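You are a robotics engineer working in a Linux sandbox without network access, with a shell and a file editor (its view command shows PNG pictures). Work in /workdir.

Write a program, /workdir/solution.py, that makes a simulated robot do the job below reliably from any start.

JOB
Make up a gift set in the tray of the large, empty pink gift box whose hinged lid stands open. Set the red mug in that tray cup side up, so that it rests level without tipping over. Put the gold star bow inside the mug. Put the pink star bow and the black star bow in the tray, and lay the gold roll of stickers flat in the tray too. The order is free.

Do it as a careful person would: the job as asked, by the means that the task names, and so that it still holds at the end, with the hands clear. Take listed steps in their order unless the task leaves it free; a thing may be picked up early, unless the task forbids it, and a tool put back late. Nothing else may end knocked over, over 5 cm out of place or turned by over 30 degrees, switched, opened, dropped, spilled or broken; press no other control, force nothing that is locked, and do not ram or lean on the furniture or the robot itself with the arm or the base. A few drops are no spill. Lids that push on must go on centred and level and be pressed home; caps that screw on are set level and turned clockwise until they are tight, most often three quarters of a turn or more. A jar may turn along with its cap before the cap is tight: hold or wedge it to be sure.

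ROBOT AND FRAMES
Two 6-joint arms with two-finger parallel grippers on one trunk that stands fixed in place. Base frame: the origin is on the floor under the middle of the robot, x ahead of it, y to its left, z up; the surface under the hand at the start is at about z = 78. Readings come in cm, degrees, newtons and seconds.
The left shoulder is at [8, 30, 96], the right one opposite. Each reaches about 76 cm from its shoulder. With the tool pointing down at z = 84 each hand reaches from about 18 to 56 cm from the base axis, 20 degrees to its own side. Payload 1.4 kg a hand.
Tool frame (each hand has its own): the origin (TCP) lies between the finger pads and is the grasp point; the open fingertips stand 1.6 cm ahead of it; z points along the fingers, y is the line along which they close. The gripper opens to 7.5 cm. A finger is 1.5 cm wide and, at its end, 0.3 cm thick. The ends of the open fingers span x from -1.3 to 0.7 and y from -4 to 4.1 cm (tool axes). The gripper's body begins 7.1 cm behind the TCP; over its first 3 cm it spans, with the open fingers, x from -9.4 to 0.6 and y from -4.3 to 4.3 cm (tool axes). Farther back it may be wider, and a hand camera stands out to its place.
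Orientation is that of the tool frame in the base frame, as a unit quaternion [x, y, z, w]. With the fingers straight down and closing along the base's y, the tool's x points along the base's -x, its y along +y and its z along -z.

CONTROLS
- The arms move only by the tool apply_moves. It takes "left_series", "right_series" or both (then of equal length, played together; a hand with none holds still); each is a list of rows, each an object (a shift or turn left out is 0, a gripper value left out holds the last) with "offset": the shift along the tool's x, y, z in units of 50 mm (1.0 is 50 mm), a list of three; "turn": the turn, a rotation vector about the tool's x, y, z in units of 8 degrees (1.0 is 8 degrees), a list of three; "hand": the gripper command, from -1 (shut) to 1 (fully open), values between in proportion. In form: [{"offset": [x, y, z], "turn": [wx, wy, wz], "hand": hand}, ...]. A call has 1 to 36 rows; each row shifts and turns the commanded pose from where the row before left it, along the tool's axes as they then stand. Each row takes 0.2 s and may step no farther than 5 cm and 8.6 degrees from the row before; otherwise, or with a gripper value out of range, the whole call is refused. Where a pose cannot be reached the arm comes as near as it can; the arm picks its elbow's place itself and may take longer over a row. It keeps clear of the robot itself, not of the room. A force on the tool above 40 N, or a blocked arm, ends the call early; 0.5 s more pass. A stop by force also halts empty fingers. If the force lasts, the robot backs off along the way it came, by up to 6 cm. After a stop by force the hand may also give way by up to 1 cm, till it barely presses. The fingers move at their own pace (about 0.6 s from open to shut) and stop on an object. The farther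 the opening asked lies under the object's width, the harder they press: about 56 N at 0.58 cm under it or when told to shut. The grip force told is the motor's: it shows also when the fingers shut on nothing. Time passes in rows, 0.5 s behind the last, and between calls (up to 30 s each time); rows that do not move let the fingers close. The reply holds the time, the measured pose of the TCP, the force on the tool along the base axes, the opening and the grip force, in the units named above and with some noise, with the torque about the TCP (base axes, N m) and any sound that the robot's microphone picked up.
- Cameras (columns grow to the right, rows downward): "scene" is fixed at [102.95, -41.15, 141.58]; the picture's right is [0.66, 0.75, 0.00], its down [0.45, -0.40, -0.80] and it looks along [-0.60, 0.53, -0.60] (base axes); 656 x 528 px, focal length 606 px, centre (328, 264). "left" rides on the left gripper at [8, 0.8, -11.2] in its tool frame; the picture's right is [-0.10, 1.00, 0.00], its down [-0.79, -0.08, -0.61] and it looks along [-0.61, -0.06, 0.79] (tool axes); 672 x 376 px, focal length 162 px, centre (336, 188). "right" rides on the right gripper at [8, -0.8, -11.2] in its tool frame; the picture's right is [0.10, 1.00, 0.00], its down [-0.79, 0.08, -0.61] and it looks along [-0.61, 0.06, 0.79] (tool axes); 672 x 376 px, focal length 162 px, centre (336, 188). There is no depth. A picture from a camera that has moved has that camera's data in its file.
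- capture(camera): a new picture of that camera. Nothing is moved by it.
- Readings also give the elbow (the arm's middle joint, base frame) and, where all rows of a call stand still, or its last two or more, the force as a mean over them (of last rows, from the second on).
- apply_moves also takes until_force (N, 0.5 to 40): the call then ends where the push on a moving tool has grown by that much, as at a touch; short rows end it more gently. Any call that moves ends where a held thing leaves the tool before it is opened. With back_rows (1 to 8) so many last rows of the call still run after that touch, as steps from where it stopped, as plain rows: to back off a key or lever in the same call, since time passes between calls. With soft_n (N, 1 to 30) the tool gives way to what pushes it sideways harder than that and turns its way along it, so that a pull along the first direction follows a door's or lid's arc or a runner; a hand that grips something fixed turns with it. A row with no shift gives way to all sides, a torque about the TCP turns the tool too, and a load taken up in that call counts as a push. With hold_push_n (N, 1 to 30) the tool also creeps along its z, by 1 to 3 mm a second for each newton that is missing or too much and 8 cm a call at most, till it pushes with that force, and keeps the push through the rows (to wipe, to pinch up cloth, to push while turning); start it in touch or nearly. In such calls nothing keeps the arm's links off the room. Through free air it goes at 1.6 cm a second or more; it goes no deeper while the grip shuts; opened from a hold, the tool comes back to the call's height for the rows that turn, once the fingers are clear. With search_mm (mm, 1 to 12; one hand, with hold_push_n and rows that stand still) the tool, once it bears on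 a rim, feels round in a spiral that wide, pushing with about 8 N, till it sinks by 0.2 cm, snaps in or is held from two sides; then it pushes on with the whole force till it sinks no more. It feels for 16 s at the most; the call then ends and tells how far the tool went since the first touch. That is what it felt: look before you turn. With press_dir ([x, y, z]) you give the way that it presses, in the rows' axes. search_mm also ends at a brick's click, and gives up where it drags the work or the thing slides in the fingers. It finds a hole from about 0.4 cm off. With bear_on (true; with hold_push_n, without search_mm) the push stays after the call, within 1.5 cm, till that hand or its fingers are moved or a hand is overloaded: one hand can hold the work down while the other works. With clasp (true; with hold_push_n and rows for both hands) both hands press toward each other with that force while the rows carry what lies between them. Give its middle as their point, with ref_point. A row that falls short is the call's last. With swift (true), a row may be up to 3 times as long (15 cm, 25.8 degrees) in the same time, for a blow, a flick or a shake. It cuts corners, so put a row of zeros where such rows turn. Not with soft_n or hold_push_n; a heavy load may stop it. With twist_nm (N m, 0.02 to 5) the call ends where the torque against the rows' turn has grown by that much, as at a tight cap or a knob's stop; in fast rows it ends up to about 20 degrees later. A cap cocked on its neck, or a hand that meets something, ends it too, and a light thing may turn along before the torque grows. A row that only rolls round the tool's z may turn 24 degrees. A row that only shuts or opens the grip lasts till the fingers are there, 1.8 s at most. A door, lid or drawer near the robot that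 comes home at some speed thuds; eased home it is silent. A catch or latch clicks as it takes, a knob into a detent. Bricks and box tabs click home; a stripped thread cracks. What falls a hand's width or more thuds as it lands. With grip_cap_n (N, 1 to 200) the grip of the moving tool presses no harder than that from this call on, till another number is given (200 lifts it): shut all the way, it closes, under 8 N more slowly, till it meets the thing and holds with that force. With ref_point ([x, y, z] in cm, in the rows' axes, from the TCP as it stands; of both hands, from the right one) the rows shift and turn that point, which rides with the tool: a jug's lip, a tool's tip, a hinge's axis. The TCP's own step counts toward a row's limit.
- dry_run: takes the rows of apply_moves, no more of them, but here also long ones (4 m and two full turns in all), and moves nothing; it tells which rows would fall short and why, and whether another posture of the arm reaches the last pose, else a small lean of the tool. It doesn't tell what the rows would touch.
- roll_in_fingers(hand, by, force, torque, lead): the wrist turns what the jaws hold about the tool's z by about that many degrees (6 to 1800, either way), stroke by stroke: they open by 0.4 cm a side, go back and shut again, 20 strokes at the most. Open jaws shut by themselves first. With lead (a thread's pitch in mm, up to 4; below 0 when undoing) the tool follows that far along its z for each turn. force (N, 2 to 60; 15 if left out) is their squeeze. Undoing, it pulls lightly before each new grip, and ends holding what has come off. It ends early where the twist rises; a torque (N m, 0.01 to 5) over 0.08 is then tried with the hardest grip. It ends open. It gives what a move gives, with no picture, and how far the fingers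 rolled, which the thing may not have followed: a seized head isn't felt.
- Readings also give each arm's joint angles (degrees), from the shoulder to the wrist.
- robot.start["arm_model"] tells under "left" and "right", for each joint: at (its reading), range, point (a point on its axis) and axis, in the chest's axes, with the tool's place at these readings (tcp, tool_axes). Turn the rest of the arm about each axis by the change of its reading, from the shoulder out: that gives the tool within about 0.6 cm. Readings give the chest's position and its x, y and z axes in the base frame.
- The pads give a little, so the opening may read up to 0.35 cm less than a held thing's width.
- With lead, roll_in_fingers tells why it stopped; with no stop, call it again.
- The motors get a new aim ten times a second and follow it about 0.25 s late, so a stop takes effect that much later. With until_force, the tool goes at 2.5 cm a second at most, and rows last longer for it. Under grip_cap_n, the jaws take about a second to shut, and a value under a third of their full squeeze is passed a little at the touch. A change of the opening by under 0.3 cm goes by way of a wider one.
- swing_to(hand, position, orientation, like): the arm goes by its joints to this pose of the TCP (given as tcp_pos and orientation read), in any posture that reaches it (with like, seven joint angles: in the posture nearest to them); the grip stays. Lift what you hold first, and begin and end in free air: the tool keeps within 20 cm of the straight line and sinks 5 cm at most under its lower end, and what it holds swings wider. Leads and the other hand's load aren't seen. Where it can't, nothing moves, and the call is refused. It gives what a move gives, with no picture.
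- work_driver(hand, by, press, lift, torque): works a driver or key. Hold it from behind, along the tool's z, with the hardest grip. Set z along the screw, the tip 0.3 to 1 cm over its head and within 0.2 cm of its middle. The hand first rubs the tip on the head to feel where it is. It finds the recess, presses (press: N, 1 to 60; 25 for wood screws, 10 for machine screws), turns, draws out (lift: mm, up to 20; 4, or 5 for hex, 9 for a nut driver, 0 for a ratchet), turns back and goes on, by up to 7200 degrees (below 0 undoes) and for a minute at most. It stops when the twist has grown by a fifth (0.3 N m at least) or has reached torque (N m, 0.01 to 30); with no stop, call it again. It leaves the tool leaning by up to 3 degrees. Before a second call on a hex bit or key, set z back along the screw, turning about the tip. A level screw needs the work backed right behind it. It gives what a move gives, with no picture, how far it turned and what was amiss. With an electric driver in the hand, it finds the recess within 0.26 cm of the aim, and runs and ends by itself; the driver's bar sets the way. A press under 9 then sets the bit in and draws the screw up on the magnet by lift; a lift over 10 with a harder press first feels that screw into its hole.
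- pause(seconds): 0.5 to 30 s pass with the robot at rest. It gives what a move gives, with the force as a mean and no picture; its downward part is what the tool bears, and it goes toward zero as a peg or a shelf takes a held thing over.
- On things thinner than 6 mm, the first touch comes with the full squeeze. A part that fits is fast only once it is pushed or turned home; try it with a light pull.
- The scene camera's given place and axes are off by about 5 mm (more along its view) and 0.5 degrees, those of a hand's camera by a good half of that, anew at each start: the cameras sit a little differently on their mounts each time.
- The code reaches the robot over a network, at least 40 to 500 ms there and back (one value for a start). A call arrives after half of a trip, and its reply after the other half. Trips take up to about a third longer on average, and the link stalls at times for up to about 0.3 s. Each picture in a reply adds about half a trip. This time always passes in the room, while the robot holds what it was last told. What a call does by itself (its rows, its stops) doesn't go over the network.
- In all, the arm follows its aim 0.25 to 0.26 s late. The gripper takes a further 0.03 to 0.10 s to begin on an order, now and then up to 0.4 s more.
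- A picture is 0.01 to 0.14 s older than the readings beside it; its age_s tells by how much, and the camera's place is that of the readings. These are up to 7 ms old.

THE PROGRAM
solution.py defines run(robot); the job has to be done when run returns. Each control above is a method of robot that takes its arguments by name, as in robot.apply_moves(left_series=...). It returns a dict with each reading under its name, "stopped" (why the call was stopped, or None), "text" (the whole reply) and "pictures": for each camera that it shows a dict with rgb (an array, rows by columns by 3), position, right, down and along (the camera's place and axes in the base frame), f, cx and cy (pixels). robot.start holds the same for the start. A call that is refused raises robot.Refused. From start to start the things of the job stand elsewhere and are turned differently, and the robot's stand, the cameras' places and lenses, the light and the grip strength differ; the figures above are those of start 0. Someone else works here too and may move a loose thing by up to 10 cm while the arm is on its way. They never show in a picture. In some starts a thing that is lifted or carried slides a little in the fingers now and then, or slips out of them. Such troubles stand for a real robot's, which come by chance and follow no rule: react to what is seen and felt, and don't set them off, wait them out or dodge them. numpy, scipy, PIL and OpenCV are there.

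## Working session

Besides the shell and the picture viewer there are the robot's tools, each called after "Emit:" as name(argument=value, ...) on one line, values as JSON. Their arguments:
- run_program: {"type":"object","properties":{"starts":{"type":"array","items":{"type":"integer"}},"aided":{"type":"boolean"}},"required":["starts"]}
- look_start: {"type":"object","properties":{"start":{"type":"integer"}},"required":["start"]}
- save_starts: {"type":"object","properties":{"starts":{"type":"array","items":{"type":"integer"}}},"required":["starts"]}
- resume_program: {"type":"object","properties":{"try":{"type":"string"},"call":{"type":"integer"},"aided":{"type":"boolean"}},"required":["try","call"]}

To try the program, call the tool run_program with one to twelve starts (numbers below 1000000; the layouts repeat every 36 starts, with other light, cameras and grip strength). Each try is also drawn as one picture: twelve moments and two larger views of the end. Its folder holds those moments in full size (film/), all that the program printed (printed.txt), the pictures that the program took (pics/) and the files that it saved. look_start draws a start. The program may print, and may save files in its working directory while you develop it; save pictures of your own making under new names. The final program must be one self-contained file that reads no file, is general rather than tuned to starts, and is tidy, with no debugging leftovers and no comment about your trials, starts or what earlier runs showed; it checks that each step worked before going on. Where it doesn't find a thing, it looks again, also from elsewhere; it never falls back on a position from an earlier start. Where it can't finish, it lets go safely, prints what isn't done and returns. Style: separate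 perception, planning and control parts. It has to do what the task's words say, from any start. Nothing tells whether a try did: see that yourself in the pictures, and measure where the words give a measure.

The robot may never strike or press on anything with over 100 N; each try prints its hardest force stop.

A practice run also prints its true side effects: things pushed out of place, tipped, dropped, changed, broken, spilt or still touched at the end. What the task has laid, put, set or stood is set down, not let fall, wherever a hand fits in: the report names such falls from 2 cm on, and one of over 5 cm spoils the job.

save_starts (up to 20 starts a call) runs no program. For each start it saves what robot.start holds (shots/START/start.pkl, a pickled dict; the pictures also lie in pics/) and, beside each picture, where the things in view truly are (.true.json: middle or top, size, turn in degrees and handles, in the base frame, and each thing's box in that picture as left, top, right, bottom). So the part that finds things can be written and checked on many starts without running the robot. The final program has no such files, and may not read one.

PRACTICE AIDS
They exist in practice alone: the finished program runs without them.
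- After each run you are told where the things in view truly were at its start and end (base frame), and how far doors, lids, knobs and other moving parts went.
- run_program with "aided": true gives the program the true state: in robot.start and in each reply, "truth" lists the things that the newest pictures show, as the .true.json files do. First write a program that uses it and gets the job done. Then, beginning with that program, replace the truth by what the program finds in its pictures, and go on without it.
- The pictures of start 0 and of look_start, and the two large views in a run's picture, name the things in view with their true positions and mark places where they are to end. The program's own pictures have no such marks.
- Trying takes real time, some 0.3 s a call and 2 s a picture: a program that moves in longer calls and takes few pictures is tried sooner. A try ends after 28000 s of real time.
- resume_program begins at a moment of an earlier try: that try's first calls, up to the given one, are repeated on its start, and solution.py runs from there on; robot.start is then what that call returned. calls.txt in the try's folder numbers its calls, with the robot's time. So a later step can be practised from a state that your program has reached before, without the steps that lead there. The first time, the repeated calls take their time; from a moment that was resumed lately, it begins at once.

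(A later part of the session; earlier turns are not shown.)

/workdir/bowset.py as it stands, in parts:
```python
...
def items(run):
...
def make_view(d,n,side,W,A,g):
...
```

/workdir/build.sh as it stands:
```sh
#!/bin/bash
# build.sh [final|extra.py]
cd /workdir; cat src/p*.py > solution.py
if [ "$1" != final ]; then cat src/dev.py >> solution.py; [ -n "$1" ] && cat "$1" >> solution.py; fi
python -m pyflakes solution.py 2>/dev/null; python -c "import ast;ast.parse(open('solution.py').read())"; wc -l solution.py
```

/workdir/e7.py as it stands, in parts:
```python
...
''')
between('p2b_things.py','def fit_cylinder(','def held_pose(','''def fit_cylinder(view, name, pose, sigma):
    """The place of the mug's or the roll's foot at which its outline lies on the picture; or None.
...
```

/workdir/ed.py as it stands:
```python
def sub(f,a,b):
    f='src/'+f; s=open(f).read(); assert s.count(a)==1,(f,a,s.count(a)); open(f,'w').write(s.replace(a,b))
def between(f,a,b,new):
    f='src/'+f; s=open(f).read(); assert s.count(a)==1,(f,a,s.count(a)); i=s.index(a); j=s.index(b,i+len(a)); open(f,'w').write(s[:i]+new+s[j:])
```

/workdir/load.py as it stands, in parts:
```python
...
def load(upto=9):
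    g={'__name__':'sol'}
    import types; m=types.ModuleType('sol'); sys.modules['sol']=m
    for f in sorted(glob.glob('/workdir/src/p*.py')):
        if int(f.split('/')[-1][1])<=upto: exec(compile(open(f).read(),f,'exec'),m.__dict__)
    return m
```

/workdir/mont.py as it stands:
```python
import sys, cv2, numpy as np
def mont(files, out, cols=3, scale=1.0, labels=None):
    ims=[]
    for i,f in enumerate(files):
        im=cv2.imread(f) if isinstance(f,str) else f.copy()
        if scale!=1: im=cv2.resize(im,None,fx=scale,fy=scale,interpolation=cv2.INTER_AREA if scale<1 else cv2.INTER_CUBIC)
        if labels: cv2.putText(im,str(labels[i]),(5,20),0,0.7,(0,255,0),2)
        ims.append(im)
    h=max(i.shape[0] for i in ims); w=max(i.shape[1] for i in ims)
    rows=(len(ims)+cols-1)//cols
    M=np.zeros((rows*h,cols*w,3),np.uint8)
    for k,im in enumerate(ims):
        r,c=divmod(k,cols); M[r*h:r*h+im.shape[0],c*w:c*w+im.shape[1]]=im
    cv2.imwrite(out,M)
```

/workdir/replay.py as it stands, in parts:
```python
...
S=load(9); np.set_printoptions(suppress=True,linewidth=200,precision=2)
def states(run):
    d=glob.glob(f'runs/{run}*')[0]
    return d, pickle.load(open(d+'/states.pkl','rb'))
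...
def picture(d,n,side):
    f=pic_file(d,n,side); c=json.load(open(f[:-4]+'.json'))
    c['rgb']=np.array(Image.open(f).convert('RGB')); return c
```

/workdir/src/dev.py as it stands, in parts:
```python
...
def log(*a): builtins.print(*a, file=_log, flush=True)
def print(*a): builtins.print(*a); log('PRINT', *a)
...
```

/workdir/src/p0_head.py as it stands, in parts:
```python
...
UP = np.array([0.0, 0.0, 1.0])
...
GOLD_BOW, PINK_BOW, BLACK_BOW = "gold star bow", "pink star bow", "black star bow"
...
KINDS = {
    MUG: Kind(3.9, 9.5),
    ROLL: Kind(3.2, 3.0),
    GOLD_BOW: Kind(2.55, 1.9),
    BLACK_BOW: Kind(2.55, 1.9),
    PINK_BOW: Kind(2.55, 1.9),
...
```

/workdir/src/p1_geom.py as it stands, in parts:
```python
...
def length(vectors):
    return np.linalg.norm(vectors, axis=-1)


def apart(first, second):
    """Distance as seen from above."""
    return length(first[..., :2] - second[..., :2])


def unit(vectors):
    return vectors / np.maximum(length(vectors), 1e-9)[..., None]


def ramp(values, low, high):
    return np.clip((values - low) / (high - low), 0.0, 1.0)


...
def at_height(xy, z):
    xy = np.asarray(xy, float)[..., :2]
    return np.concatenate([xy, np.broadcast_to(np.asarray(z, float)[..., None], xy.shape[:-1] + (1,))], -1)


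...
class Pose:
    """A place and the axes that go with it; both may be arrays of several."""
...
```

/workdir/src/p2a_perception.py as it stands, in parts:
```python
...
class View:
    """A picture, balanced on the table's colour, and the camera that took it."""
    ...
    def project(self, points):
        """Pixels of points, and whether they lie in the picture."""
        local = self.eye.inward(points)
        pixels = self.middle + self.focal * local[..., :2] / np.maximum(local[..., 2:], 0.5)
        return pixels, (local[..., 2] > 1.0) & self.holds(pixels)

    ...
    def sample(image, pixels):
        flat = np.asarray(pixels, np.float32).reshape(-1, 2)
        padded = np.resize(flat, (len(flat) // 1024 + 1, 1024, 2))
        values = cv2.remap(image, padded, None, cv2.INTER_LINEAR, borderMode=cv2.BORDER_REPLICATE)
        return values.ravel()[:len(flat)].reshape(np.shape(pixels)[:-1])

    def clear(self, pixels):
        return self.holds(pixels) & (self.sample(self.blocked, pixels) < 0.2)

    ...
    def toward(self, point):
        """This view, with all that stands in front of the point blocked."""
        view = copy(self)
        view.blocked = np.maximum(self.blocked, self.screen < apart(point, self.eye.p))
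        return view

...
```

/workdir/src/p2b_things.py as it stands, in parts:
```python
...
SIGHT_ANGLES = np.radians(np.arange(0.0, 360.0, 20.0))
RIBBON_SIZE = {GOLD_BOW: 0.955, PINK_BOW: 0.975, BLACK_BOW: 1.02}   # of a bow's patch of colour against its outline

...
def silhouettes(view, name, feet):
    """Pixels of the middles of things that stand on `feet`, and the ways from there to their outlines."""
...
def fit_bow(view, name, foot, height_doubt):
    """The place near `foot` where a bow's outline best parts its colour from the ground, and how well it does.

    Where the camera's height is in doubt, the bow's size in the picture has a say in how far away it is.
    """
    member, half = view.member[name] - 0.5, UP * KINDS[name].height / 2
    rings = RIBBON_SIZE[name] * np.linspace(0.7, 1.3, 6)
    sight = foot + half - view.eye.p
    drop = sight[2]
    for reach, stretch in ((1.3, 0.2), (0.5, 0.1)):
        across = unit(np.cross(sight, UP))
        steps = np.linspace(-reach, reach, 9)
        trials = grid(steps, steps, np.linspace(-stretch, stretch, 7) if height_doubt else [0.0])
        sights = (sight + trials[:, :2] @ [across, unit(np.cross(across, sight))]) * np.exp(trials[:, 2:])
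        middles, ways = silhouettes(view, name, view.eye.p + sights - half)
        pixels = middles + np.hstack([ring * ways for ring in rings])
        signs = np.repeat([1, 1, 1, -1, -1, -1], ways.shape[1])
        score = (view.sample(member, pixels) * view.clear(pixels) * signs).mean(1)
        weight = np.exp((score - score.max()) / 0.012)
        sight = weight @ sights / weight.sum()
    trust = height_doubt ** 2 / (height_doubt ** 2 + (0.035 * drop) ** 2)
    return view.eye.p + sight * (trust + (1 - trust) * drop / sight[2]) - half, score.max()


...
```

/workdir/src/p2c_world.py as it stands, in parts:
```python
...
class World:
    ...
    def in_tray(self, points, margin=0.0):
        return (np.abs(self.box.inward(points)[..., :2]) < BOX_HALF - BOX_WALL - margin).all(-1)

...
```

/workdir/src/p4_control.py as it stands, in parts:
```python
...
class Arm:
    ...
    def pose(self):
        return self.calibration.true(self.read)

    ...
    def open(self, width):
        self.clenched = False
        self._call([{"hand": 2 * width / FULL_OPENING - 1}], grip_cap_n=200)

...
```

```bash
cd /workdir && sed -n 131,294p runs/028_start186/log.txt | grep -v "rows" | sed -E 's/ +/ /g; s/\[ /[/g' | cut -c1-200
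```

```text
PICK black star bow right [112. 45. 0.] rim 0 -> tray [73. -22.94 78.3 ] cost 3.4
LOOK [100] right False twist [-3.5 -0.3 -0.7] shift [0.23 0.79 0.53] | red mu[58.6 19.7] black [24.1 23.4] gold r[64.2 -13.2] pink s[64. -23.] h3
 truth mug[58.3 19.5 82.7] star[59.1 19.6 79.6] star[64.6 -22.8 79.2] star[23.3 25.4 79. ] seal[63.8 -13.4 79.8]
LOOK [103] right False twist [-3.5 -0.3 -0.7] shift [0.23 0.79 0.53] | red mu[58.6 19.7] black [24.6 22.3] gold r[64.2 -13.2] pink s[64. -23.] h3
 truth mug[58.3 19.5 82.7] star[59.1 19.6 79.6] star[64.6 -22.8 79.2] star[23.3 25.4 79. ]<tool [2.2 0.2 5.9]> seal[63.8 -13.4 79.8]
 settled 4 err [-0.03 0.09 0.36] rot 1.9
LOOK [108] right False twist [-3.5 -0.3 -0.7] shift [0.23 0.79 0.53] | red mu[58.6 19.7] black [24.7 22. ] gold r[64.2 -13.2] pink s[64. -23.] h3
 truth mug[58.3 19.5 82.7] star[59.1 19.6 79.6] star[64.6 -22.8 79.2] star[23.3 25.4 79. ]<tool [0.1 0.2 6.1]> seal[63.8 -13.4 79.8]
 settled 2 err [0.07 0.1 0.01] rot 1.9
 lowered 5 err [-0.07 -0.02 0.03] rot 1.4
PRINT Setback: the fingers did not get the black star bow
RECOVER [] set()
LOOK [120] scene None | red mu[58.6 19.7] black [24.7 22. ] gold r[64.2 -13.2] pink s[64. -23.] h3
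 truth mug[58.3 19.5 82.7] star[59.1 19.6 79.6] star[64.6 -22.8 79.2] star[23.2 26. 79. ] seal[63.8 -13.4 79.8]
PICK black star bow right [110. 40. 0.] rim 0 -> tray [73. -22.94 78.3 ] cost 2.9
LOOK [124] right False twist [-3.5 -0.3 -0.7] shift [0.23 0.79 0.53] | red mu[58.6 19.7] black [24.3 22.9] gold r[64.2 -13.2] pink s[64. -23.] h3
 truth mug[58.3 19.5 82.7] star[59.1 19.6 79.6] star[64.6 -22.8 79.2] star[23.2 26. 79. ] seal[63.8 -13.4 79.8]
LOOK [127] right False twist [-3.5 -0.3 -0.7] shift [0.23 0.79 0.53] | red mu[58.6 19.7] black [24.4 22.5] gold r[64.2 -13.2] pink s[64. -23.] h3
 truth mug[58.3 19.5 82.7] star[59.1 19.6 79.6] star[64.6 -22.8 79.2] star[23.2 26. 79. ]<tool [1.2 0.3 7.5]> seal[63.8 -13.4 79.8]
 settled 2 err [0.13 0.04 -0.06] rot 0.7
 lowered 3 err [0.06 -0.03 0.07] rot 0.8
PRINT Setback: the fingers did not get the black star bow
RECOVER [] set()
LOOK [137] scene None | red mu[58.6 19.7] black [24.4 22.5] gold r[64.2 -13.2] pink s[64. -23.] h3
 truth mug[58.3 19.5 82.7] star[59.1 19.6 79.6] star[64.6 -22.8 79.2] star[22.9 26.1 79. ] seal[63.8 -13.4 79.8]
PICK black star bow right [71. 25. 0.] rim 0 -> tray [73. -22.94 78.3 ] cost 3.8
LOOK [141] right False twist [-3.5 -0.3 -0.7] shift [0.23 0.79 0.53] | red mu[58.6 19.7] black [22.7 22.7] gold r[64.2 -13.2] pink s[64. -23.] h3
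 truth mug[58.3 19.5 82.7] star[59.1 19.6 79.6] star[64.6 -22.8 79.2] star[22.9 26.1 79. ] seal[63.8 -13.4 79.8]
PRINT Setback: the black star bow needs another grasp
RECOVER [] set()
LOOK [142] scene None | red mu[58.6 19.7] black [22.2 25.5] gold r[64.2 -13.2] pink s[64. -23.] h3
 truth mug[58.3 19.5 82.7] star[59.1 19.6 79.6] star[64.6 -22.8 79.2] star[22.9 26.1 79. ] seal[63.8 -13.4 79.8]
PICK black star bow left [24. -0. 0.] rim 0 -> table [27. 18. 78.] cost 5.7
LOOK [148] left True twist [-5.5 1.5 7.1] shift [0.89 0.53 -0.24] | red mu[58.6 19.7] black [22.4 26.2] gold r[64.2 -13.2] pink s[64. -23.] h3
 truth mug[58.3 19.5 82.7] star[64.6 -22.8 79.2] star[22.9 26.1 79. ] seal[63.8 -13.4 79.8]
LOOK [151] left True twist [-5.4 1.4 6.7] shift [1.09 0.66 -0.23] | red mu[58.6 19.7] black [22.5 26.3] gold r[64.2 -13.2] pink s[64. -23.] h3
 truth mug[58.3 19.5 82.7] star[64.6 -22.8 79.2] star[22.9 26.1 79. ]<tool [-0.5 -0.2 4.2]> seal[63.8 -13.4 79.8]
 settled 0 err [-0.12 0.04 0. ] rot 1.0
 lowered 3 err [-0.12 0.1 0.01] rot 0.8
SET table [27. 18. 78.]
LOOK [161] left False twist [-5.4 1.4 6.7] shift [1.09 0.66 -0.23] grip [-0.28 0. 1.83] up [-0.14 0.07 0.99] | red mu[58.6 19.7] gold r[64.2 -13.2] pink s[64. -23.] h3
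 truth mug[58.3 19.5 82.7] star[64.6 -22.8 79.2] star[26.4 17.3 90.6]tilt9<tool [-0.4 -1. 0.9]> seal[63.8 -13.4 79.8]
 settled 0 err [-0.12 0.08 -0.18] rot 0.7
 lowered 3 err [-0.09 0.02 0.02] rot 0.6
LOOK [169] left False twist [-5.4 1.4 6.7] shift [1.09 0.66 -0.23] | red mu[58.6 19.7] gold r[64.2 -13.2] pink s[64. -23.] black [27.3 18. ] h3
 truth mug[58.3 19.5 82.7] star[64.6 -22.8 79.2] star[26.6 17.1 78.9] seal[63.8 -13.4 79.8]
LOOK [170] scene None | red mu[58.6 19.7] gold r[64.2 -13.2] pink s[64. -23.] black [27.3 18. ] h4
 truth mug[58.3 19.5 82.7] star[64.6 -22.8 79.2] star[26.6 17.1 78.9] seal[63.8 -13.4 79.8]
PICK black star bow right [66. 40. 0.] rim 0 -> tray [73. -22.94 78.3 ] cost 2.2
LOOK [176] right False twist [-3.5 -0.3 -0.7] shift [0.23 0.79 0.53] | red mu[58.6 19.7] gold r[64.2 -13.2] pink s[64. -23.] black [26.6 15.5] h4
 truth mug[58.3 19.5 82.7] star[64.6 -22.8 79.2] star[26.6 17.1 78.9] seal[63.8 -13.4 79.8]
LOOK [179] right False twist [-3.5 -0.3 -0.7] shift [0.23 0.79 0.53] | red mu[58.6 19.7] gold r[64.2 -13.2] pink s[64. -23.] black [26.5 15. ] h4
 truth mug[58.3 19.5 82.7] star[64.6 -22.8 79.2] star[26.6 17.1 78.9]<tool [1.7 0.7 5.1]> seal[63.8 -13.4 79.8]
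 settled 1 err [0.05 -0.03 -0.28] rot 0.6
 lowered 4 err [0.05 -0.06 -0.06] rot 0.6
PRINT Setback: the right arm was stopped: stopped in row 1 (right hand): the held thing left the tool; the commanded pose is now the measured one
RECOVER [] set()
LOOK [188] scene None | red mu[58.6 19.7] gold r[64.2 -13.2] pink s[64. -23.] black [29.2 19.7] h5
 truth mug[58.3 19.5 82.7] star[64.6 -22.8 79.2] star[29.6 20.2 78.9] seal[63.8 -13.4 79.8]
PICK black star bow right [65. 40. 0.] rim 0 -> tray [73. -22.94 78.3 ] cost 2.2
LOOK [193] right False twist [-3.5 -0.3 -0.7] shift [0.23 0.79 0.53] | red mu[58.6 19.7] gold r[64.2 -13.2] pink s[64. -23.] black [29.6 18.3] h4
 truth mug[58.3 19.5 82.7] star[64.6 -22.8 79.2] star[29.6 20.2 78.9] seal[63.8 -13.4 79.8]
LOOK [196] right False twist [-3.5 -0.3 -0.7] shift [0.23 0.79 0.53] | red mu[58.6 19.7] gold r[64.2 -13.2] pink s[64. -23.] black [29.4 18.4] h4
 truth mug[58.3 19.5 82.7] star[64.6 -22.8 79.2] star[29.6 20.2 78.9]<tool [1.6 0.8 5.3]> seal[63.8 -13.4 79.8]
 settled 1 err [-0.01 0.01 -0.37] rot 0.3
 lowered 4 err [0. -0.03 0.03] rot 0.4
SET tray [73. -22.94 78.3 ]
LOOK [208] right True twist [-3.5 -0.1 -0.5] shift [0.05 0.69 1.02] grip [0.66 0. 1.73] up [-0.19 -0.02 0.98] | red mu[58.6 19.7] gold r[64.2 -13.2] pink s[64. -23.] h4
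 truth mug[58.3 19.5 82.7] star[64.6 -22.8 79.2] star[71.3 -23.1 91.8]tilt11<tool [-0.6 0.1 1.7]> seal[63.8 -13.4 79.8]
 settled 0 err [0.17 0. -0.56] rot 0.3
 lowered 3 err [-0.12 0. -0.03] rot 0.7
LOOK [216] right True twist [-3.6 -0.1 -0.5] shift [0.09 0.63 0.93] | red mu[58.6 19.7] gold r[64.1 -13.3] pink s[64. -23.] black [74.3 -22.8] h4
 truth mug[58.3 19.5 82.7] star[64.6 -22.8 79.2] star[74.2 -22.8 79.2] seal[63.8 -13.4 79.8]
LOOK [217] scene None | red mu[58.6 19.7] gold r[64.1 -13.3] pink s[64. -23.] black [74.3 -22.8] h4
 truth mug[58.3 19.5 82.7] star[64.6 -22.8 79.2] star[74.2 -22.8 79.2] seal[63.8 -13.4 79.8]
```

```bash
cd /workdir && cat ov.py; cat replay.py; cat t_bows.py; cat bowset.py
```

```text
# ov.py run n[,n...] : hand picture with the believed things drawn in
from replay import *
import cv2
from mont import mont
run=sys.argv[1]; fs=[]
for n in map(int,sys.argv[2].split(',')):
    d,e,(W,A,g)=at(run,n); side=e[1]; pic=picture(d,n,side); k=2
    v=S.View(pic)
    if side!='scene': v.eye=A[side].pose@A[side].calibration.mount
    im=cv2.resize(pic['rgb'],None,fx=k,fy=k,interpolation=cv2.INTER_CUBIC)
    def dots(P,c):
        px,ok=v.project(P)
        for p in px[ok]: cv2.circle(im,tuple(np.rint((p+.5)*k-.5).astype(int).tolist()),1,c,-1)
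    T=dict(W.things)
    if g and side!='scene' and W.held: T[W.held]=A[side].pose@g
    for name,p in T.items():
        K=S.KINDS[name]
        for z in (0,K.height): dots(p.outward(S.at_height(K.radius*S.RIM[::2],z)),(0,255,0))
    if W.box is not None: dots(W.box.outward(S.BOX_EDGES[::2]),(0,128,255))
    if len(sys.argv)>3:
        x0,y0,x1,y1=map(int,sys.argv[3].split(',')); im=im[y0*k:y1*k,x0*k:x1*k]
    Image.fromarray(im).save(f'v/o{n}.png'); fs.append(f'v/o{n}.png')
mont(fs,'v/a.png',2,1.0 if len(sys.argv)>3 else 0.6)
import pickle, sys, numpy as np, json, glob
from load import load
from PIL import Image
S=load(9); np.set_printoptions(suppress=True,linewidth=200,precision=2)
def states(run):
    d=glob.glob(f'runs/{run}*')[0]
    return d, pickle.load(open(d+'/states.pkl','rb'))
def build(blob):
    s=pickle.loads(blob); W=S.World(); P=lambda d: S.Pose(d['p'],d['R'])
    W.box=s['box'] and P(s['box']); W.things={k:P(v) for k,v in s['things'].items()}; W.handle=s['handle']; W.held=s['held']; W.bow_let_go=s['bow_let_go']; W.bow_seen_in_mug=s['bow_seen']
    if s.get('clutter') is not None: W.clutter=s['clutter'].astype(np.float32)/255
    else: W.clutter[:]=0
    A={}
    for side,a in s['arms'].items():
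        arm=S.Arm.__new__(S.Arm); arm.side=side; arm.read=P(a['read']); arm.command=arm.read; arm.opening=a['opening']; arm.told_mount=P(a['told'])
        arm.calibration=S.Calibration(side,P(a['mount']),a['twist'],a['shift'],a['known']); arm.mount_fitted=a['fitted']; A[side]=arm
    grip=s['grip'] and P(s['grip'])
    return W,A,grip
def at(run,n,after=True):
    d,st=states(run)
    for e in st:
        if e[0]==n: return d,e,build(e[3] if after else e[2])
def pic_file(d,n,side):
    st=pickle.load(open(d+'/states.pkl','rb'))
    if n==0: return f'{d}/pics/000_{side}.png'
    k=[e[0] for e in st if e[0]>0].index(n)
    return [f for f in sorted(glob.glob(f'{d}/pics/*.png'),key=lambda f:int(f.split('/')[-1].split('_')[0])) if '/000_' not in f][k]
def picture(d,n,side):
    f=pic_file(d,n,side); c=json.load(open(f[:-4]+'.json'))
    c['rgb']=np.array(Image.open(f).convert('RGB')); return c
from bowset import *
from multiprocessing import Pool
def work(run):
    out=[]
    for d,n,side,W,A,g,lab,sure in items(run):
        if run.startswith('009') and n%2: continue
        v=make_view(d,n,side,W,A,g); W.bow_let_go=None
        for name in S.KINDS:
            if name in lab:
                feet,score=W._candidates(v,name,side!='scene')[:2]
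                t=lab[name]; near=np.zeros(len(feet),bool) if isinstance(t,str) else S.apart(feet,t)<4.5
                if not isinstance(t,str):
                    shown=S.likeness(v,name,W.on_ground(t)[None])[1][0]; away=S.apart(t,v.eye.p)
                    if shown>0.8 and (side=='scene' or away<S.hand_range(v)):
                        out.append(('T',run,n,side,name,score[near].max() if near.any() else -1,t[0],t[1],away,bool(W.in_tray(t))))
                far=np.ones(len(feet),bool) if isinstance(t,str) else S.apart(feet,t)>7
                if far.any():
                    k=np.where(far,score,-9).argmax(); out.append(('F',run,n,side,name,score[k],feet[k,0],feet[k,1],S.apart(feet[k],v.eye.p),False))
            if name in W.things: W._cover(v,name)
    return out
if __name__=='__main__':
    runs=[r.split('/')[1] for p in sys.argv[1:] for r in sorted(glob.glob(f'runs/{p}*')) if os.path.exists(r+'/states.pkl')]
    R=sum(Pool(2).map(work,runs,1),[]); pickle.dump(R,open('v/bows.pkl','wb'))
    for name in S.BOWS:
        for cam in ('scene','hand'):
            sel=[r for r in R if r[4]==name and (r[3]=='scene')==(cam=='scene')]
            T=sorted([r for r in sel if r[0]=='T'],key=lambda r:r[5]); F=sorted([r for r in sel if r[0]=='F'],key=lambda r:-r[5])
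            f=lambda r:f"{r[1]},{r[2]},{name[0]},{r[6]:.1f},{r[7]:.1f}({r[5]:.2f})"
            print(name,cam,len(T),'T pct',np.percentile([r[5] for r in T],[2,10,50]),'F>.6',sum(r[5]>.6 for r in F),'F>.45',sum(r[5]>.45 for r in F))
            print('   worstT',*map(f,T[:5])); print('   worstF',*map(f,F[:4]))
# cache of labelled views
from crop import *
import os,re
def items(run):
    d,st=states(run); B=None; last={}
    ok={int(m[0]) for m in re.findall(r'LOOK \[(\d+)\] (left|right) True',open(d+'/log.txt').read())}
    for n,side,b,a,T in st:
        if not T: continue
        W,A,g=build(a)
        bx=[t for t in T if t['name']=='large magnetic gift box']
        if bx: B=S.Pose(S.at_height(np.array(bx[0]['centre']),78.),S.turn(2,bx[0]['yaw']+90))
        if n==0 and side!='scene': continue
        X=W.box@B.inverse()
        bows=[X.outward(np.array(t['centre'])) for t in T if t['name']=='star bow']
        lab={}
        for name in S.BOWS:
            if name==W.held or (name==S.GOLD_BOW and W.bow_let_go is not None): lab[name]='none'
            elif name in W.things:
                c=[p for p in bows if S.apart(p,W.things[name].p)<4.5 and p[2]<80.5]
                if c: last[name]=min(c,key=lambda p:S.apart(p,W.things[name].p))
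                if name in last and S.apart(last[name],W.things[name].p)<4.5: lab[name]=last[name]
        yield d,n,side,W,A,g,lab,n in ok
def make_view(d,n,side,W,A,g):
    pic=picture(d,n,side); v=S.View(pic)
    if side=='scene':
        for s,a in A.items(): v.block_arm(s,a.pose,a.opening)
    else:
        arm=A[side]; v.eye=arm.pose@arm.calibration.mount; v.block_gripper(arm.pose,arm.opening,2)
        if g is not None and W.held: v.paint(v.blocked,(arm.pose@g).outward(S.body_points(W.held)),6)
    v.screen_slabs(W.slabs())
    for foot,radius,top in S.POSTS: v.screen_body(np.vstack([S.at_height(foot+radius*S.RIM[::9],z) for z in (83.,top)]))
    return v
```

```bash
cd /workdir && python ov.py 028_start186 103,108,127,179 200,80,470,300
```

```text
(no output)
```

View /workdir/v/a.png

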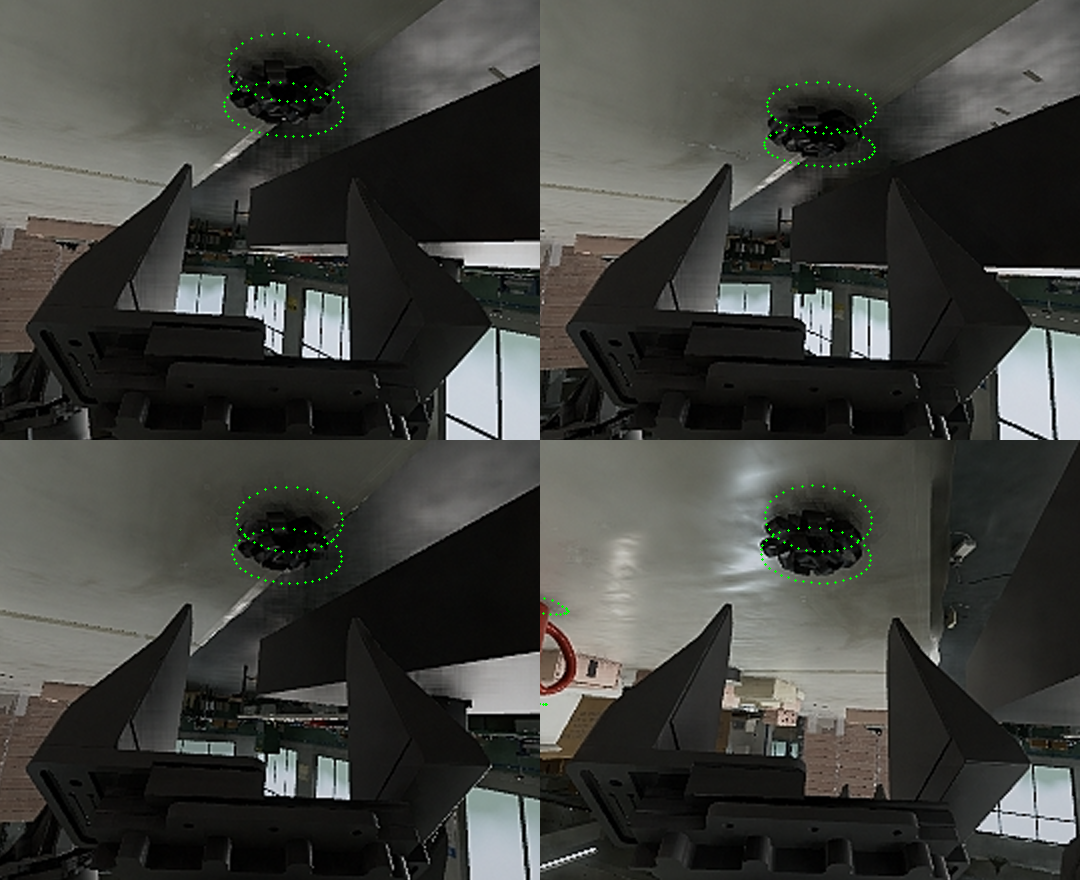

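```bash
cd /workdir && cat crop.py | head -20; cat load.py; ls runs | sed 's/_.*//' | uniq -c | tr '\n' ' '; cat t_fb.py
```

```text
from replay import *
import cv2,sys
def view_at(run,n,after=False):
    d,e,(W,A,g)=at(run,n,after=after); side=e[1]
    W2,A2,g2=build(e[3])
    pic=picture(d,n,side); v=S.View(pic)
    if side=='scene':
        for s,a in A.items(): v.block_arm(s,a.pose,a.opening)
    else:
        arm=A2[side]; v.eye=arm.pose@arm.calibration.mount; v.block_gripper(arm.pose,arm.opening,2)
        if g2 is not None: v.paint(v.blocked,(arm.pose@g2).outward(S.body_points(W.held)),6)
    return pic,v,W,e
if __name__=='__main__':
    ims=[]
    for spec in sys.argv[1:]:
        run,n,name,x,y=spec.split(','); name={'g':S.GOLD_BOW,'b':S.BLACK_BOW,'p':S.PINK_BOW,'m':S.MUG,'r':S.ROLL}[name]
        pic,v,W,e=view_at(run,int(n)); v.screen_slabs(W.slabs())
        k=W.on_ground(np.array([float(x),float(y),0]))
        feet=k+S.at_height(S.grid(np.arange(-2,2.1,1),np.arange(-2,2.1,1)),0)
        if len(sys.argv)<8: print(spec,'eye',v.eye.p,S.likeness(v,name,k[None]),S.likeness(v,name,feet)[0].max())
import glob,sys
def load(upto=9):
    g={'__name__':'sol'}
    import types; m=types.ModuleType('sol'); sys.modules['sol']=m
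    for f in sorted(glob.glob('/workdir/src/p*.py')):
        if int(f.split('/')[-1][1])<=upto: exec(compile(open(f).read(),f,'exec'),m.__dict__)
    return m
      1 003       1 004       3 005       1 006       1 007       1 008       3 009       2 010       1 011       3 012       6 013       1 014       1 015       6 016       6 017       8 018       6 019      10 020       2 026       3 027       8 028 from bowset import *
from multiprocessing import Pool
import time
def work(run):
    out=[]
    for d,n,side,W,A,g,lab,sure in items(run):
        if side=='scene': continue
        v=None
        for name,t in lab.items():
            if isinstance(t,str): continue
            v=v or make_view(d,n,side,W,A,g)
            if S.apart(t,v.eye.p)>30: continue
            foot=W.on_ground(W.things[name].p); vv=v.toward(foot)
            shown=S.likeness(v,name,foot[None])[1][0]
            f,s=S.fit_bow(vv,name,foot+[.5,.5,0],0.25 if sure else 0.8)
            out.append((run,n,name,sure,S.apart(t,A[side].pose.p)<6,shown,s,S.apart(foot,t),S.apart(f,t),f[2]-foot[2],bool(W.in_tray(t))))
    return out
if __name__=='__main__':
    runs=[r.split('/')[1] for p in sys.argv[1:] for r in sorted(glob.glob(f'runs/{p}*')) if os.path.exists(r+'/states.pkl')]
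    R=sum(Pool(2).map(work,runs,1),[])
    for near in (1,0):
        for sure in (1,0):
            X=np.array([r[5:10] for r in R if r[4]==near and r[3]==sure and r[6]>0.25]); print('near',near,'sure',sure,len(X),'shown score old new dz\n',np.percentile(X,[0,10,50,90,100],0))
    print('rejected though shown',[(r[0],r[1],r[2][0],round(r[6],2)) for r in R if r[5]>0.8 and r[6]<=0.25])
    print('worst',[(r[0],r[1],r[2][0],*np.round(r[5:10],2).tolist()) for r in sorted(R,key=lambda r:-r[8]*(r[6]>.25))[:8]])
```

```bash
cd /workdir && cat > t_size.py <<'E'
from bowset import *
from multiprocessing import Pool
def work(run):
    out=[]
    for d,n,side,W,A,g,lab,sure in items(run):
        if side=='scene' or W.held: continue
        v=None
        for name,t in lab.items():
            if isinstance(t,str) or W.in_tray(t) or S.apart(t,A[side].pose.p)>9: continue
            v=v or make_view(d,n,side,W,A,g)
            t=S.at_height(t,78.0); vv=v.toward(t)
            f,s=S.fit_bow(vv,name,t,100.); f,s=S.fit_bow(vv,name,f,100.)
            out.append((run,n,name,sure,S.length(f+S.UP-v.eye.p)/S.length(t+S.UP-v.eye.p),s,S.length(t-v.eye.p)))
    return out
if __name__=='__main__':
    runs=[r.split('/')[1] for p in sys.argv[1:] for r in sorted(glob.glob(f'runs/{p}*')) if os.path.exists(r+'/states.pkl')]
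    R=sum(Pool(2).map(work,runs,1),[]); pickle.dump(R,open('v/size.pkl','wb'))
    for name in S.BOWS:
        for sure in (1,0):
            X=np.array([r[4:6] for r in R if r[2]==name and r[3]==sure])
            if len(X): print(name,'sure',sure,len(X),'ratio',np.percentile(X[:,0],[0,5,25,50,75,95,100]).round(3),'score',np.percentile(X[:,1],[0,5,50]).round(2))
    print([(r[0],r[1],int(r[3]),round(r[4],2)) for r in sorted([r for r in R if r[2]==S.BLACK_BOW],key=lambda r:r[4])[:14]])
E
time python t_size.py 016 017 018 019 020 028
```

```text
multiprocessing.pool.RemoteTraceback: 
"""
Traceback (most recent call last):
  File "/workdir/t_size.py", line 5, in work
    for d,n,side,W,A,g,lab,sure in items(run):
                                   ~~~~~^^^^^
  File "/workdir/bowset.py", line 13, in items
    X=W.box@B.inverse()
            ^^^^^^^^^
AttributeError: 'NoneType' object has no attribute 'inverse'
"""

The above exception was the direct cause of the following exception:

Traceback (most recent call last):
  File "/workdir/t_size.py", line 17, in <module>
    R=sum(Pool(2).map(work,runs,1),[]); pickle.dump(R,open('v/size.pkl','wb'))
          ~~~~~~~~~~~^^^^^^^^^^^^^
AttributeError: 'NoneType' object has no attribute 'inverse'

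real	0m52.765s
user	1m40.447s
sys	0m1.484s
```

```bash
cd /workdir && sed -i "s/        if n==0 and side!='scene': continue/        if (n==0 and side!='scene') or B is None or W.box is None: continue/" bowset.py && time python t_size.py 016 017 018 019 020 028
```

```text
gold star bow sure 1 85 ratio [0.91 0.96 0.99 1.01 1.03 1.06 1.15] score [0.   0.31 0.37]
gold star bow sure 0 25 ratio [0.94 0.94 0.96 0.98 1.   1.02 1.03] score [0.32 0.33 0.37]
pink star bow sure 1 84 ratio [0.92 0.96 0.98 0.99 1.01 1.04 1.08] score [0.06 0.33 0.37]
pink star bow sure 0 27 ratio [0.91 0.93 0.97 0.99 1.01 1.02 1.03] score [0.06 0.28 0.32]
black star bow sure 1 61 ratio [0.89 0.93 0.98 1.03 1.06 1.13 1.35] score [0.06 0.21 0.42]
black star bow sure 0 92 ratio [0.81 0.83 0.92 0.97 1.02 1.09 1.19] score [0.05 0.35 0.42]
[('028_start186', 127, 0, np.float64(0.8)), ('028_start186', 108, 0, np.float64(0.81)), ('028_start186', 103, 0, np.float64(0.81)), ('028_start186', 141, 0, np.float64(0.81)), ('020_start70', 102, 0, np.float64(0.83)), ('028_start186', 124, 0, np.float64(0.83)), ('020_start70', 100, 0, np.float64(0.84)), ('020_start65', 111, 0, np.float64(0.85)), ('020_start70', 98, 0, np.float64(0.85)), ('028_start186', 100, 0, np.float64(0.86)), ('020_start65', 109, 0, np.float64(0.86)), ('028_start142', 117, 0, np.float64(0.86)), ('028_start106', 109, 0, np.float64(0.87)), ('028_start142', 114, 0, np.float64(0.87))]
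real	0m48.962s
user	1m32.928s
sys	0m1.637s
```

```bash
cd /workdir && cat > t_size2.py <<'E'
from bowset import *
from multiprocessing import Pool
def work(run):
    out=[]
    for d,n,side,W,A,g,lab,sure in items(run):
        if side=='scene' or W.held: continue
        t=lab.get(S.BLACK_BOW,'x')
        if isinstance(t,str) or W.in_tray(t) or S.apart(t,A[side].pose.p)>9: continue
        v=make_view(d,n,side,W,A,g); t=S.at_height(t,78.0); v=v.toward(t)
        px=v.project(t+S.UP)[0]; x0,y0=np.clip(px.astype(int)-70,0,v.size-140)
        c=lambda a:a[y0:y0+140,x0:x0+140].astype(np.float16)
        out.append(dict(run=run,n=n,sure=sure,t=t,eye=(v.eye.p,v.eye.R),f=v.focal,mid=v.middle-[x0,y0],blocked=c(v.blocked),light=c(v.light),ruffled=c(v.ruffled),member=c(v.member[S.BLACK_BOW]),rgb=picture(d,n,side)['rgb'][y0:y0+140,x0:x0+140].copy()))
    return out
if __name__=='__main__':
    runs=[r.split('/')[1] for p in sys.argv[1:] for r in sorted(glob.glob(f'runs/{p}*')) if os.path.exists(r+'/states.pkl')]
    R=sum(Pool(2).map(work,runs,1),[]); pickle.dump(R,open('v/black.pkl','wb')); print(len(R))
E
time python t_size2.py 012 013 016 017 018 019 020 028
cat > t_size3.py <<'E'
from replay import *
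import cv2
R=pickle.load(open('v/black.pkl','rb'))
def view(r):
    v=S.View.__new__(S.View); v.eye=S.Pose(*r['eye']); v.focal=r['f']; v.middle=r['mid']; v.size=np.array([140,140])
    for k in ('blocked','light','ruffled'): setattr(v,k,r[k].astype(np.float32))
    v.member={S.BLACK_BOW:r['member'].astype(np.float32)}; return v
def test(label,make,size=1.0):
    X=[]; S.RIBBON_SIZE[S.BLACK_BOW]=size
    for r in R:
        v=view(r); t=r['t']; v.member[S.BLACK_BOW]=make(v,t)
        f,s=S.fit_bow(v,S.BLACK_BOW,t+[.4,.4,0],100.); f,s=S.fit_bow(v,S.BLACK_BOW,f,100.)
        a,b=f+S.UP-v.eye.p,t+S.UP-v.eye.p
        X.append((r['sure'],S.length(a)/S.length(b),s,S.length(S.unit(a)-S.unit(b))*S.length(b)))
    X=np.array(X)
    for sure in (1,0):
        Y=X[(X[:,0]==sure)&(X[:,2]>0.2)]; q=Y[:,1]/np.median(X[X[:,0]==1,1])
        print(label,'sure',sure,len(Y),'med %.3f sd %.3f'%(np.median(Y[:,1]),q.std()),np.percentile(q,[0,5,25,75,95,100]).round(2),'score',np.percentile(Y[:,2],[5,50]).round(2),'lat',np.percentile(Y[:,3],[50,90]).round(2))
    return X
def levels(v,t):
    m,w=S.silhouettes(v,S.BLACK_BOW,t[None]); 
    inner=v.sample(v.light,m+np.hstack([k*w for k in (.2,.4,.6,.75)])); px=m+np.hstack([k*w for k in (1.4,1.7)]); outer=v.sample(v.light,px)[v.clear(px)]
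    return inner.ravel(),(outer if len(outer) else np.ones(1))
if __name__=='__main__':
    test('old',lambda v,t:v.member[S.BLACK_BOW])
    for lo,hi in ((.3,.5),(.35,.6),(.25,.4)):
        test(f'rel{lo}',lambda v,t:S.ramp(v.light/np.percentile(levels(v,t)[1],60),hi,lo))
        test(f'rel{lo}*m',lambda v,t:S.ramp(v.light/np.percentile(levels(v,t)[1],60),hi,lo)*v.ruffled)
E
time python t_size3.py
```

```text
177
old sure 1 67 med 1.002 sd 0.074 [0.87 0.9  0.96 1.03 1.11 1.32] score [0.26 0.42] lat [0.28 0.54]
old sure 0 106 med 0.955 sd 0.078 [0.79 0.81 0.91 1.   1.08 1.19] score [0.37 0.42] lat [0.73 1.37]
rel0.3 sure 1 65 med 1.048 sd 0.045 [0.95 0.96 0.98 1.03 1.07 1.23] score [0.26 0.37] lat [0.23 0.54]
rel0.3 sure 0 105 med 1.038 sd 0.067 [0.88 0.91 0.95 1.01 1.13 1.26] score [0.29 0.36] lat [0.77 1.25]
rel0.3*m sure 1 65 med 1.048 sd 0.050 [0.95 0.96 0.98 1.03 1.08 1.28] score [0.25 0.37] lat [0.23 0.54]
rel0.3*m sure 0 105 med 1.037 sd 0.067 [0.89 0.91 0.95 1.02 1.13 1.29] score [0.29 0.37] lat [0.75 1.26]
rel0.35 sure 1 66 med 1.015 sd 0.050 [0.94 0.96 0.98 1.02 1.08 1.27] score [0.27 0.39] lat [0.24 0.56]
rel0.35 sure 0 105 med 1.000 sd 0.062 [0.87 0.89 0.95 1.01 1.1  1.24] score [0.31 0.38] lat [0.75 1.27]
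rel0.35*m sure 1 66 med 1.016 sd 0.056 [0.95 0.96 0.98 1.03 1.1  1.32] score [0.25 0.39] lat [0.23 0.54]
rel0.35*m sure 0 106 med 1.000 sd 0.061 [0.88 0.91 0.95 1.02 1.1  1.27] score [0.3  0.39] lat [0.74 1.28]
rel0.25 sure 1 65 med 1.103 sd 0.063 [0.93 0.93 0.97 1.02 1.12 1.28] score [0.24 0.33] lat [0.25 0.55]
rel0.25 sure 0 105 med 1.083 sd 0.088 [0.86 0.9  0.93 1.02 1.18 1.35] score [0.26 0.32] lat [0.76 1.26]
rel0.25*m sure 1 65 med 1.103 sd 0.067 [0.93 0.94 0.97 1.03 1.14 1.29] score [0.24 0.32] lat [0.25 0.53]
rel0.25*m sure 0 105 med 1.088 sd 0.091 [0.87 0.9  0.93 1.03 1.2  1.35] score [0.25 0.32] lat [0.76 1.26]
real	0m25.795s
user	0m47.440s
sys	0m1.967s

real	0m50.292s
user	0m43.662s
sys	0m6.815s
```

```bash
cd /workdir && cat > t_size4.py <<'E'
from t_size3 import *
def mid(k,w):
    def make(v,t):
        i,o=levels(v,t); i=np.median(i); o=np.percentile(o,60)
        return S.ramp((v.light-i)/max(o-i,0.05),k+w,k-w)
    return make
for k,w in ((.35,.15),(.45,.2),(.5,.3)): X=test(f'mid{k}',mid(k,w))
X=test('rel',lambda v,t:S.ramp(v.light/np.percentile(levels(v,t)[1],60),.65,.35))
o=np.argsort(-np.abs(np.log(X[:,1])))[:16]
ims=[]
for k in o:
    im=cv2.resize(np.clip(R[k]['rgb']*1.5,0,255).astype(np.uint8),None,fx=1.7,fy=1.7); cv2.putText(im,f"{R[k]['run'][1:].replace('_start','_')} {R[k]['n']} {X[k,0]:.0f} {X[k,1]:.2f} {X[k,2]:.2f}",(2,12),0,.4,(0,255,0)); ims.append(im)
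Image.fromarray(np.vstack([np.hstack(ims[i:i+4]) for i in range(0,16,4)])).save('v/a.png')
E
python t_size4.py
```

```text
mid0.35 sure 1 66 med 1.006 sd 0.049 [0.93 0.96 0.98 1.02 1.07 1.27] score [0.27 0.4 ] lat [0.25 0.56]
mid0.35 sure 0 103 med 0.982 sd 0.059 [0.76 0.88 0.94 1.01 1.08 1.14] score [0.31 0.39] lat [0.75 1.21]
mid0.45 sure 1 66 med 0.972 sd 0.047 [0.92 0.96 0.99 1.02 1.07 1.24] score [0.26 0.4 ] lat [0.29 0.58]
mid0.45 sure 0 103 med 0.952 sd 0.055 [0.77 0.88 0.94 1.01 1.05 1.11] score [0.29 0.38] lat [0.75 1.22]
mid0.5 sure 1 65 med 0.952 sd 0.044 [0.92 0.95 0.98 1.01 1.06 1.2 ] score [0.25 0.37] lat [0.29 0.54]
mid0.5 sure 0 103 med 0.935 sd 0.052 [0.79 0.89 0.95 1.01 1.05 1.1 ] score [0.28 0.36] lat [0.74 1.23]
rel sure 1 66 med 1.002 sd 0.049 [0.94 0.97 0.98 1.02 1.08 1.26] score [0.26 0.39] lat [0.24 0.56]
rel sure 0 105 med 0.990 sd 0.057 [0.87 0.9  0.95 1.01 1.1  1.22] score [0.31 0.38] lat [0.75 1.28]
```

View /workdir/v/a.png

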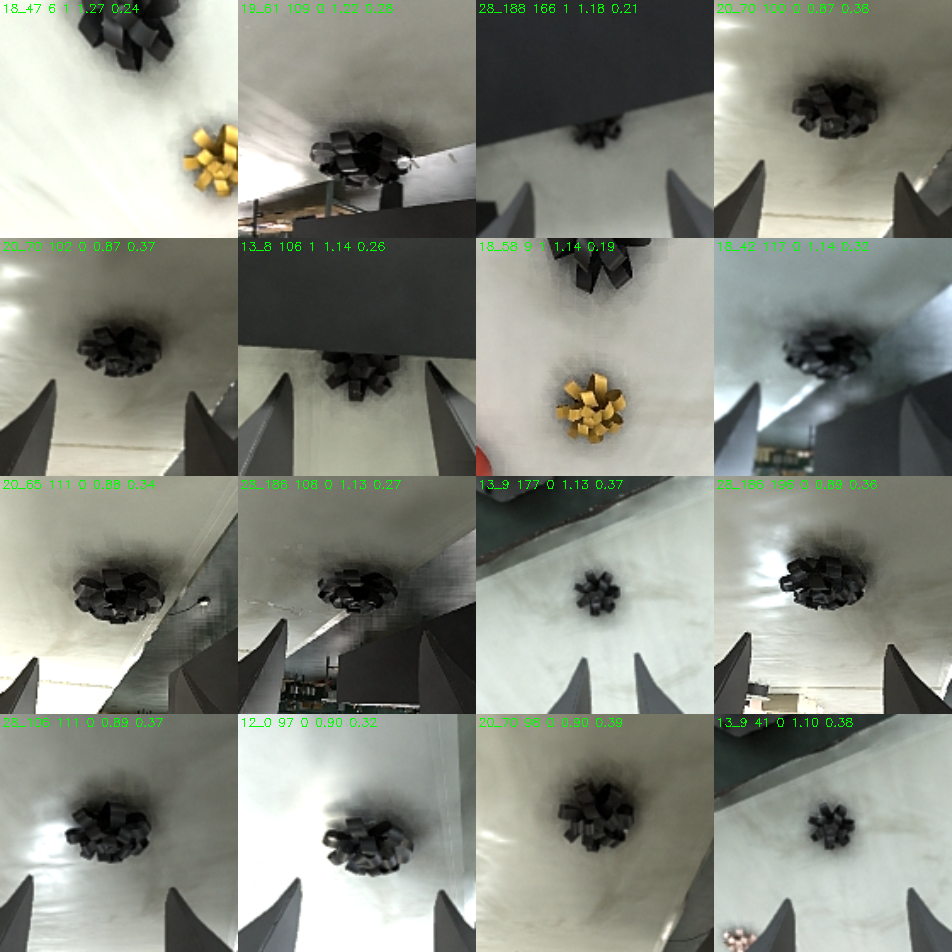

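```bash
cd /workdir && cat > t_size5.py <<'E'
from t_size3 import *
for lo,hi in ((.35,.6),(.4,.65)):
    X=test(f'min{lo}',lambda v,t:np.minimum(v.member[S.BLACK_BOW],S.ramp(v.light/np.percentile(levels(v,t)[1],60),hi,lo)))
X=test('gate',lambda v,t:cv2.dilate(v.member[S.BLACK_BOW],np.ones((7,7)))*S.ramp(v.light/np.percentile(levels(v,t)[1],60),.62,.35))
E
python t_size5.py
```

```text
min0.35 sure 1 66 med 1.026 sd 0.056 [0.94 0.96 0.98 1.03 1.1  1.3 ] score [0.25 0.39] lat [0.25 0.52]
min0.35 sure 0 105 med 1.004 sd 0.060 [0.87 0.9  0.95 1.01 1.09 1.26] score [0.31 0.38] lat [0.74 1.28]
min0.4 sure 1 67 med 1.013 sd 0.061 [0.94 0.95 0.97 1.03 1.14 1.31] score [0.25 0.4 ] lat [0.27 0.53]
min0.4 sure 0 106 med 0.987 sd 0.057 [0.86 0.89 0.95 1.01 1.08 1.22] score [0.31 0.4 ] lat [0.72 1.32]
gate sure 1 66 med 1.010 sd 0.052 [0.93 0.95 0.98 1.02 1.08 1.27] score [0.27 0.39] lat [0.25 0.59]
gate sure 0 105 med 0.996 sd 0.062 [0.87 0.9  0.94 1.02 1.1  1.24] score [0.31 0.38] lat [0.75 1.27]
```

```bash
cd /workdir && rm -rf src_bak6 && cp -r src src_bak6 && python - <<'E'
from ed import sub
sub('p2b_things.py','''    member, half = view.member[name] - 0.5, UP * KINDS[name].height / 2
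    rings =''','''    member, half = view.member[name] - 0.5, UP * KINDS[name].height / 2
    if name == BLACK_BOW and height_doubt:   # its shadow is dark too, but less so against the ground round it
        middles, ways = silhouettes(view, name, foot[None])
        around = np.percentile(view.sample(view.light, middles + np.hstack([1.4 * ways, 1.7 * ways])), 65)
        member = np.minimum(member, ramp(view.light / around, 0.6, 0.35) - 0.5)
    rings =''')
sub('p2b_things.py','BLACK_BOW: 1.02}','BLACK_BOW: 1.0}')
E
python t_size.py 016 017 018 019 020 028 | tail -3; ./build.sh
```

```text
black star bow sure 1 61 ratio [0.93 0.98 1.   1.03 1.06 1.17 1.34] score [0.06 0.2  0.39]
black star bow sure 0 92 ratio [0.86 0.89 0.96 1.   1.03 1.11 1.23] score [0.05 0.29 0.39]
[('028_start186', 108, 0, np.float64(0.86)), ('020_start70', 100, 0, np.float64(0.88)), ('020_start70', 102, 0, np.float64(0.88)), ('028_start106', 111, 0, np.float64(0.88)), ('020_start65', 111, 0, np.float64(0.89)), ('028_start186', 103, 0, np.float64(0.89)), ('020_start70', 98, 0, np.float64(0.91)), ('028_start186', 179, 0, np.float64(0.91)), ('028_start186', 127, 0, np.float64(0.91)), ('028_start186', 196, 0, np.float64(0.92)), ('028_start142', 117, 0, np.float64(0.92)), ('020_start65', 109, 0, np.float64(0.92)), ('028_start142', 133, 0, np.float64(0.92)), ('028_start106', 109, 0, np.float64(0.93))]
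2144 solution.py
```

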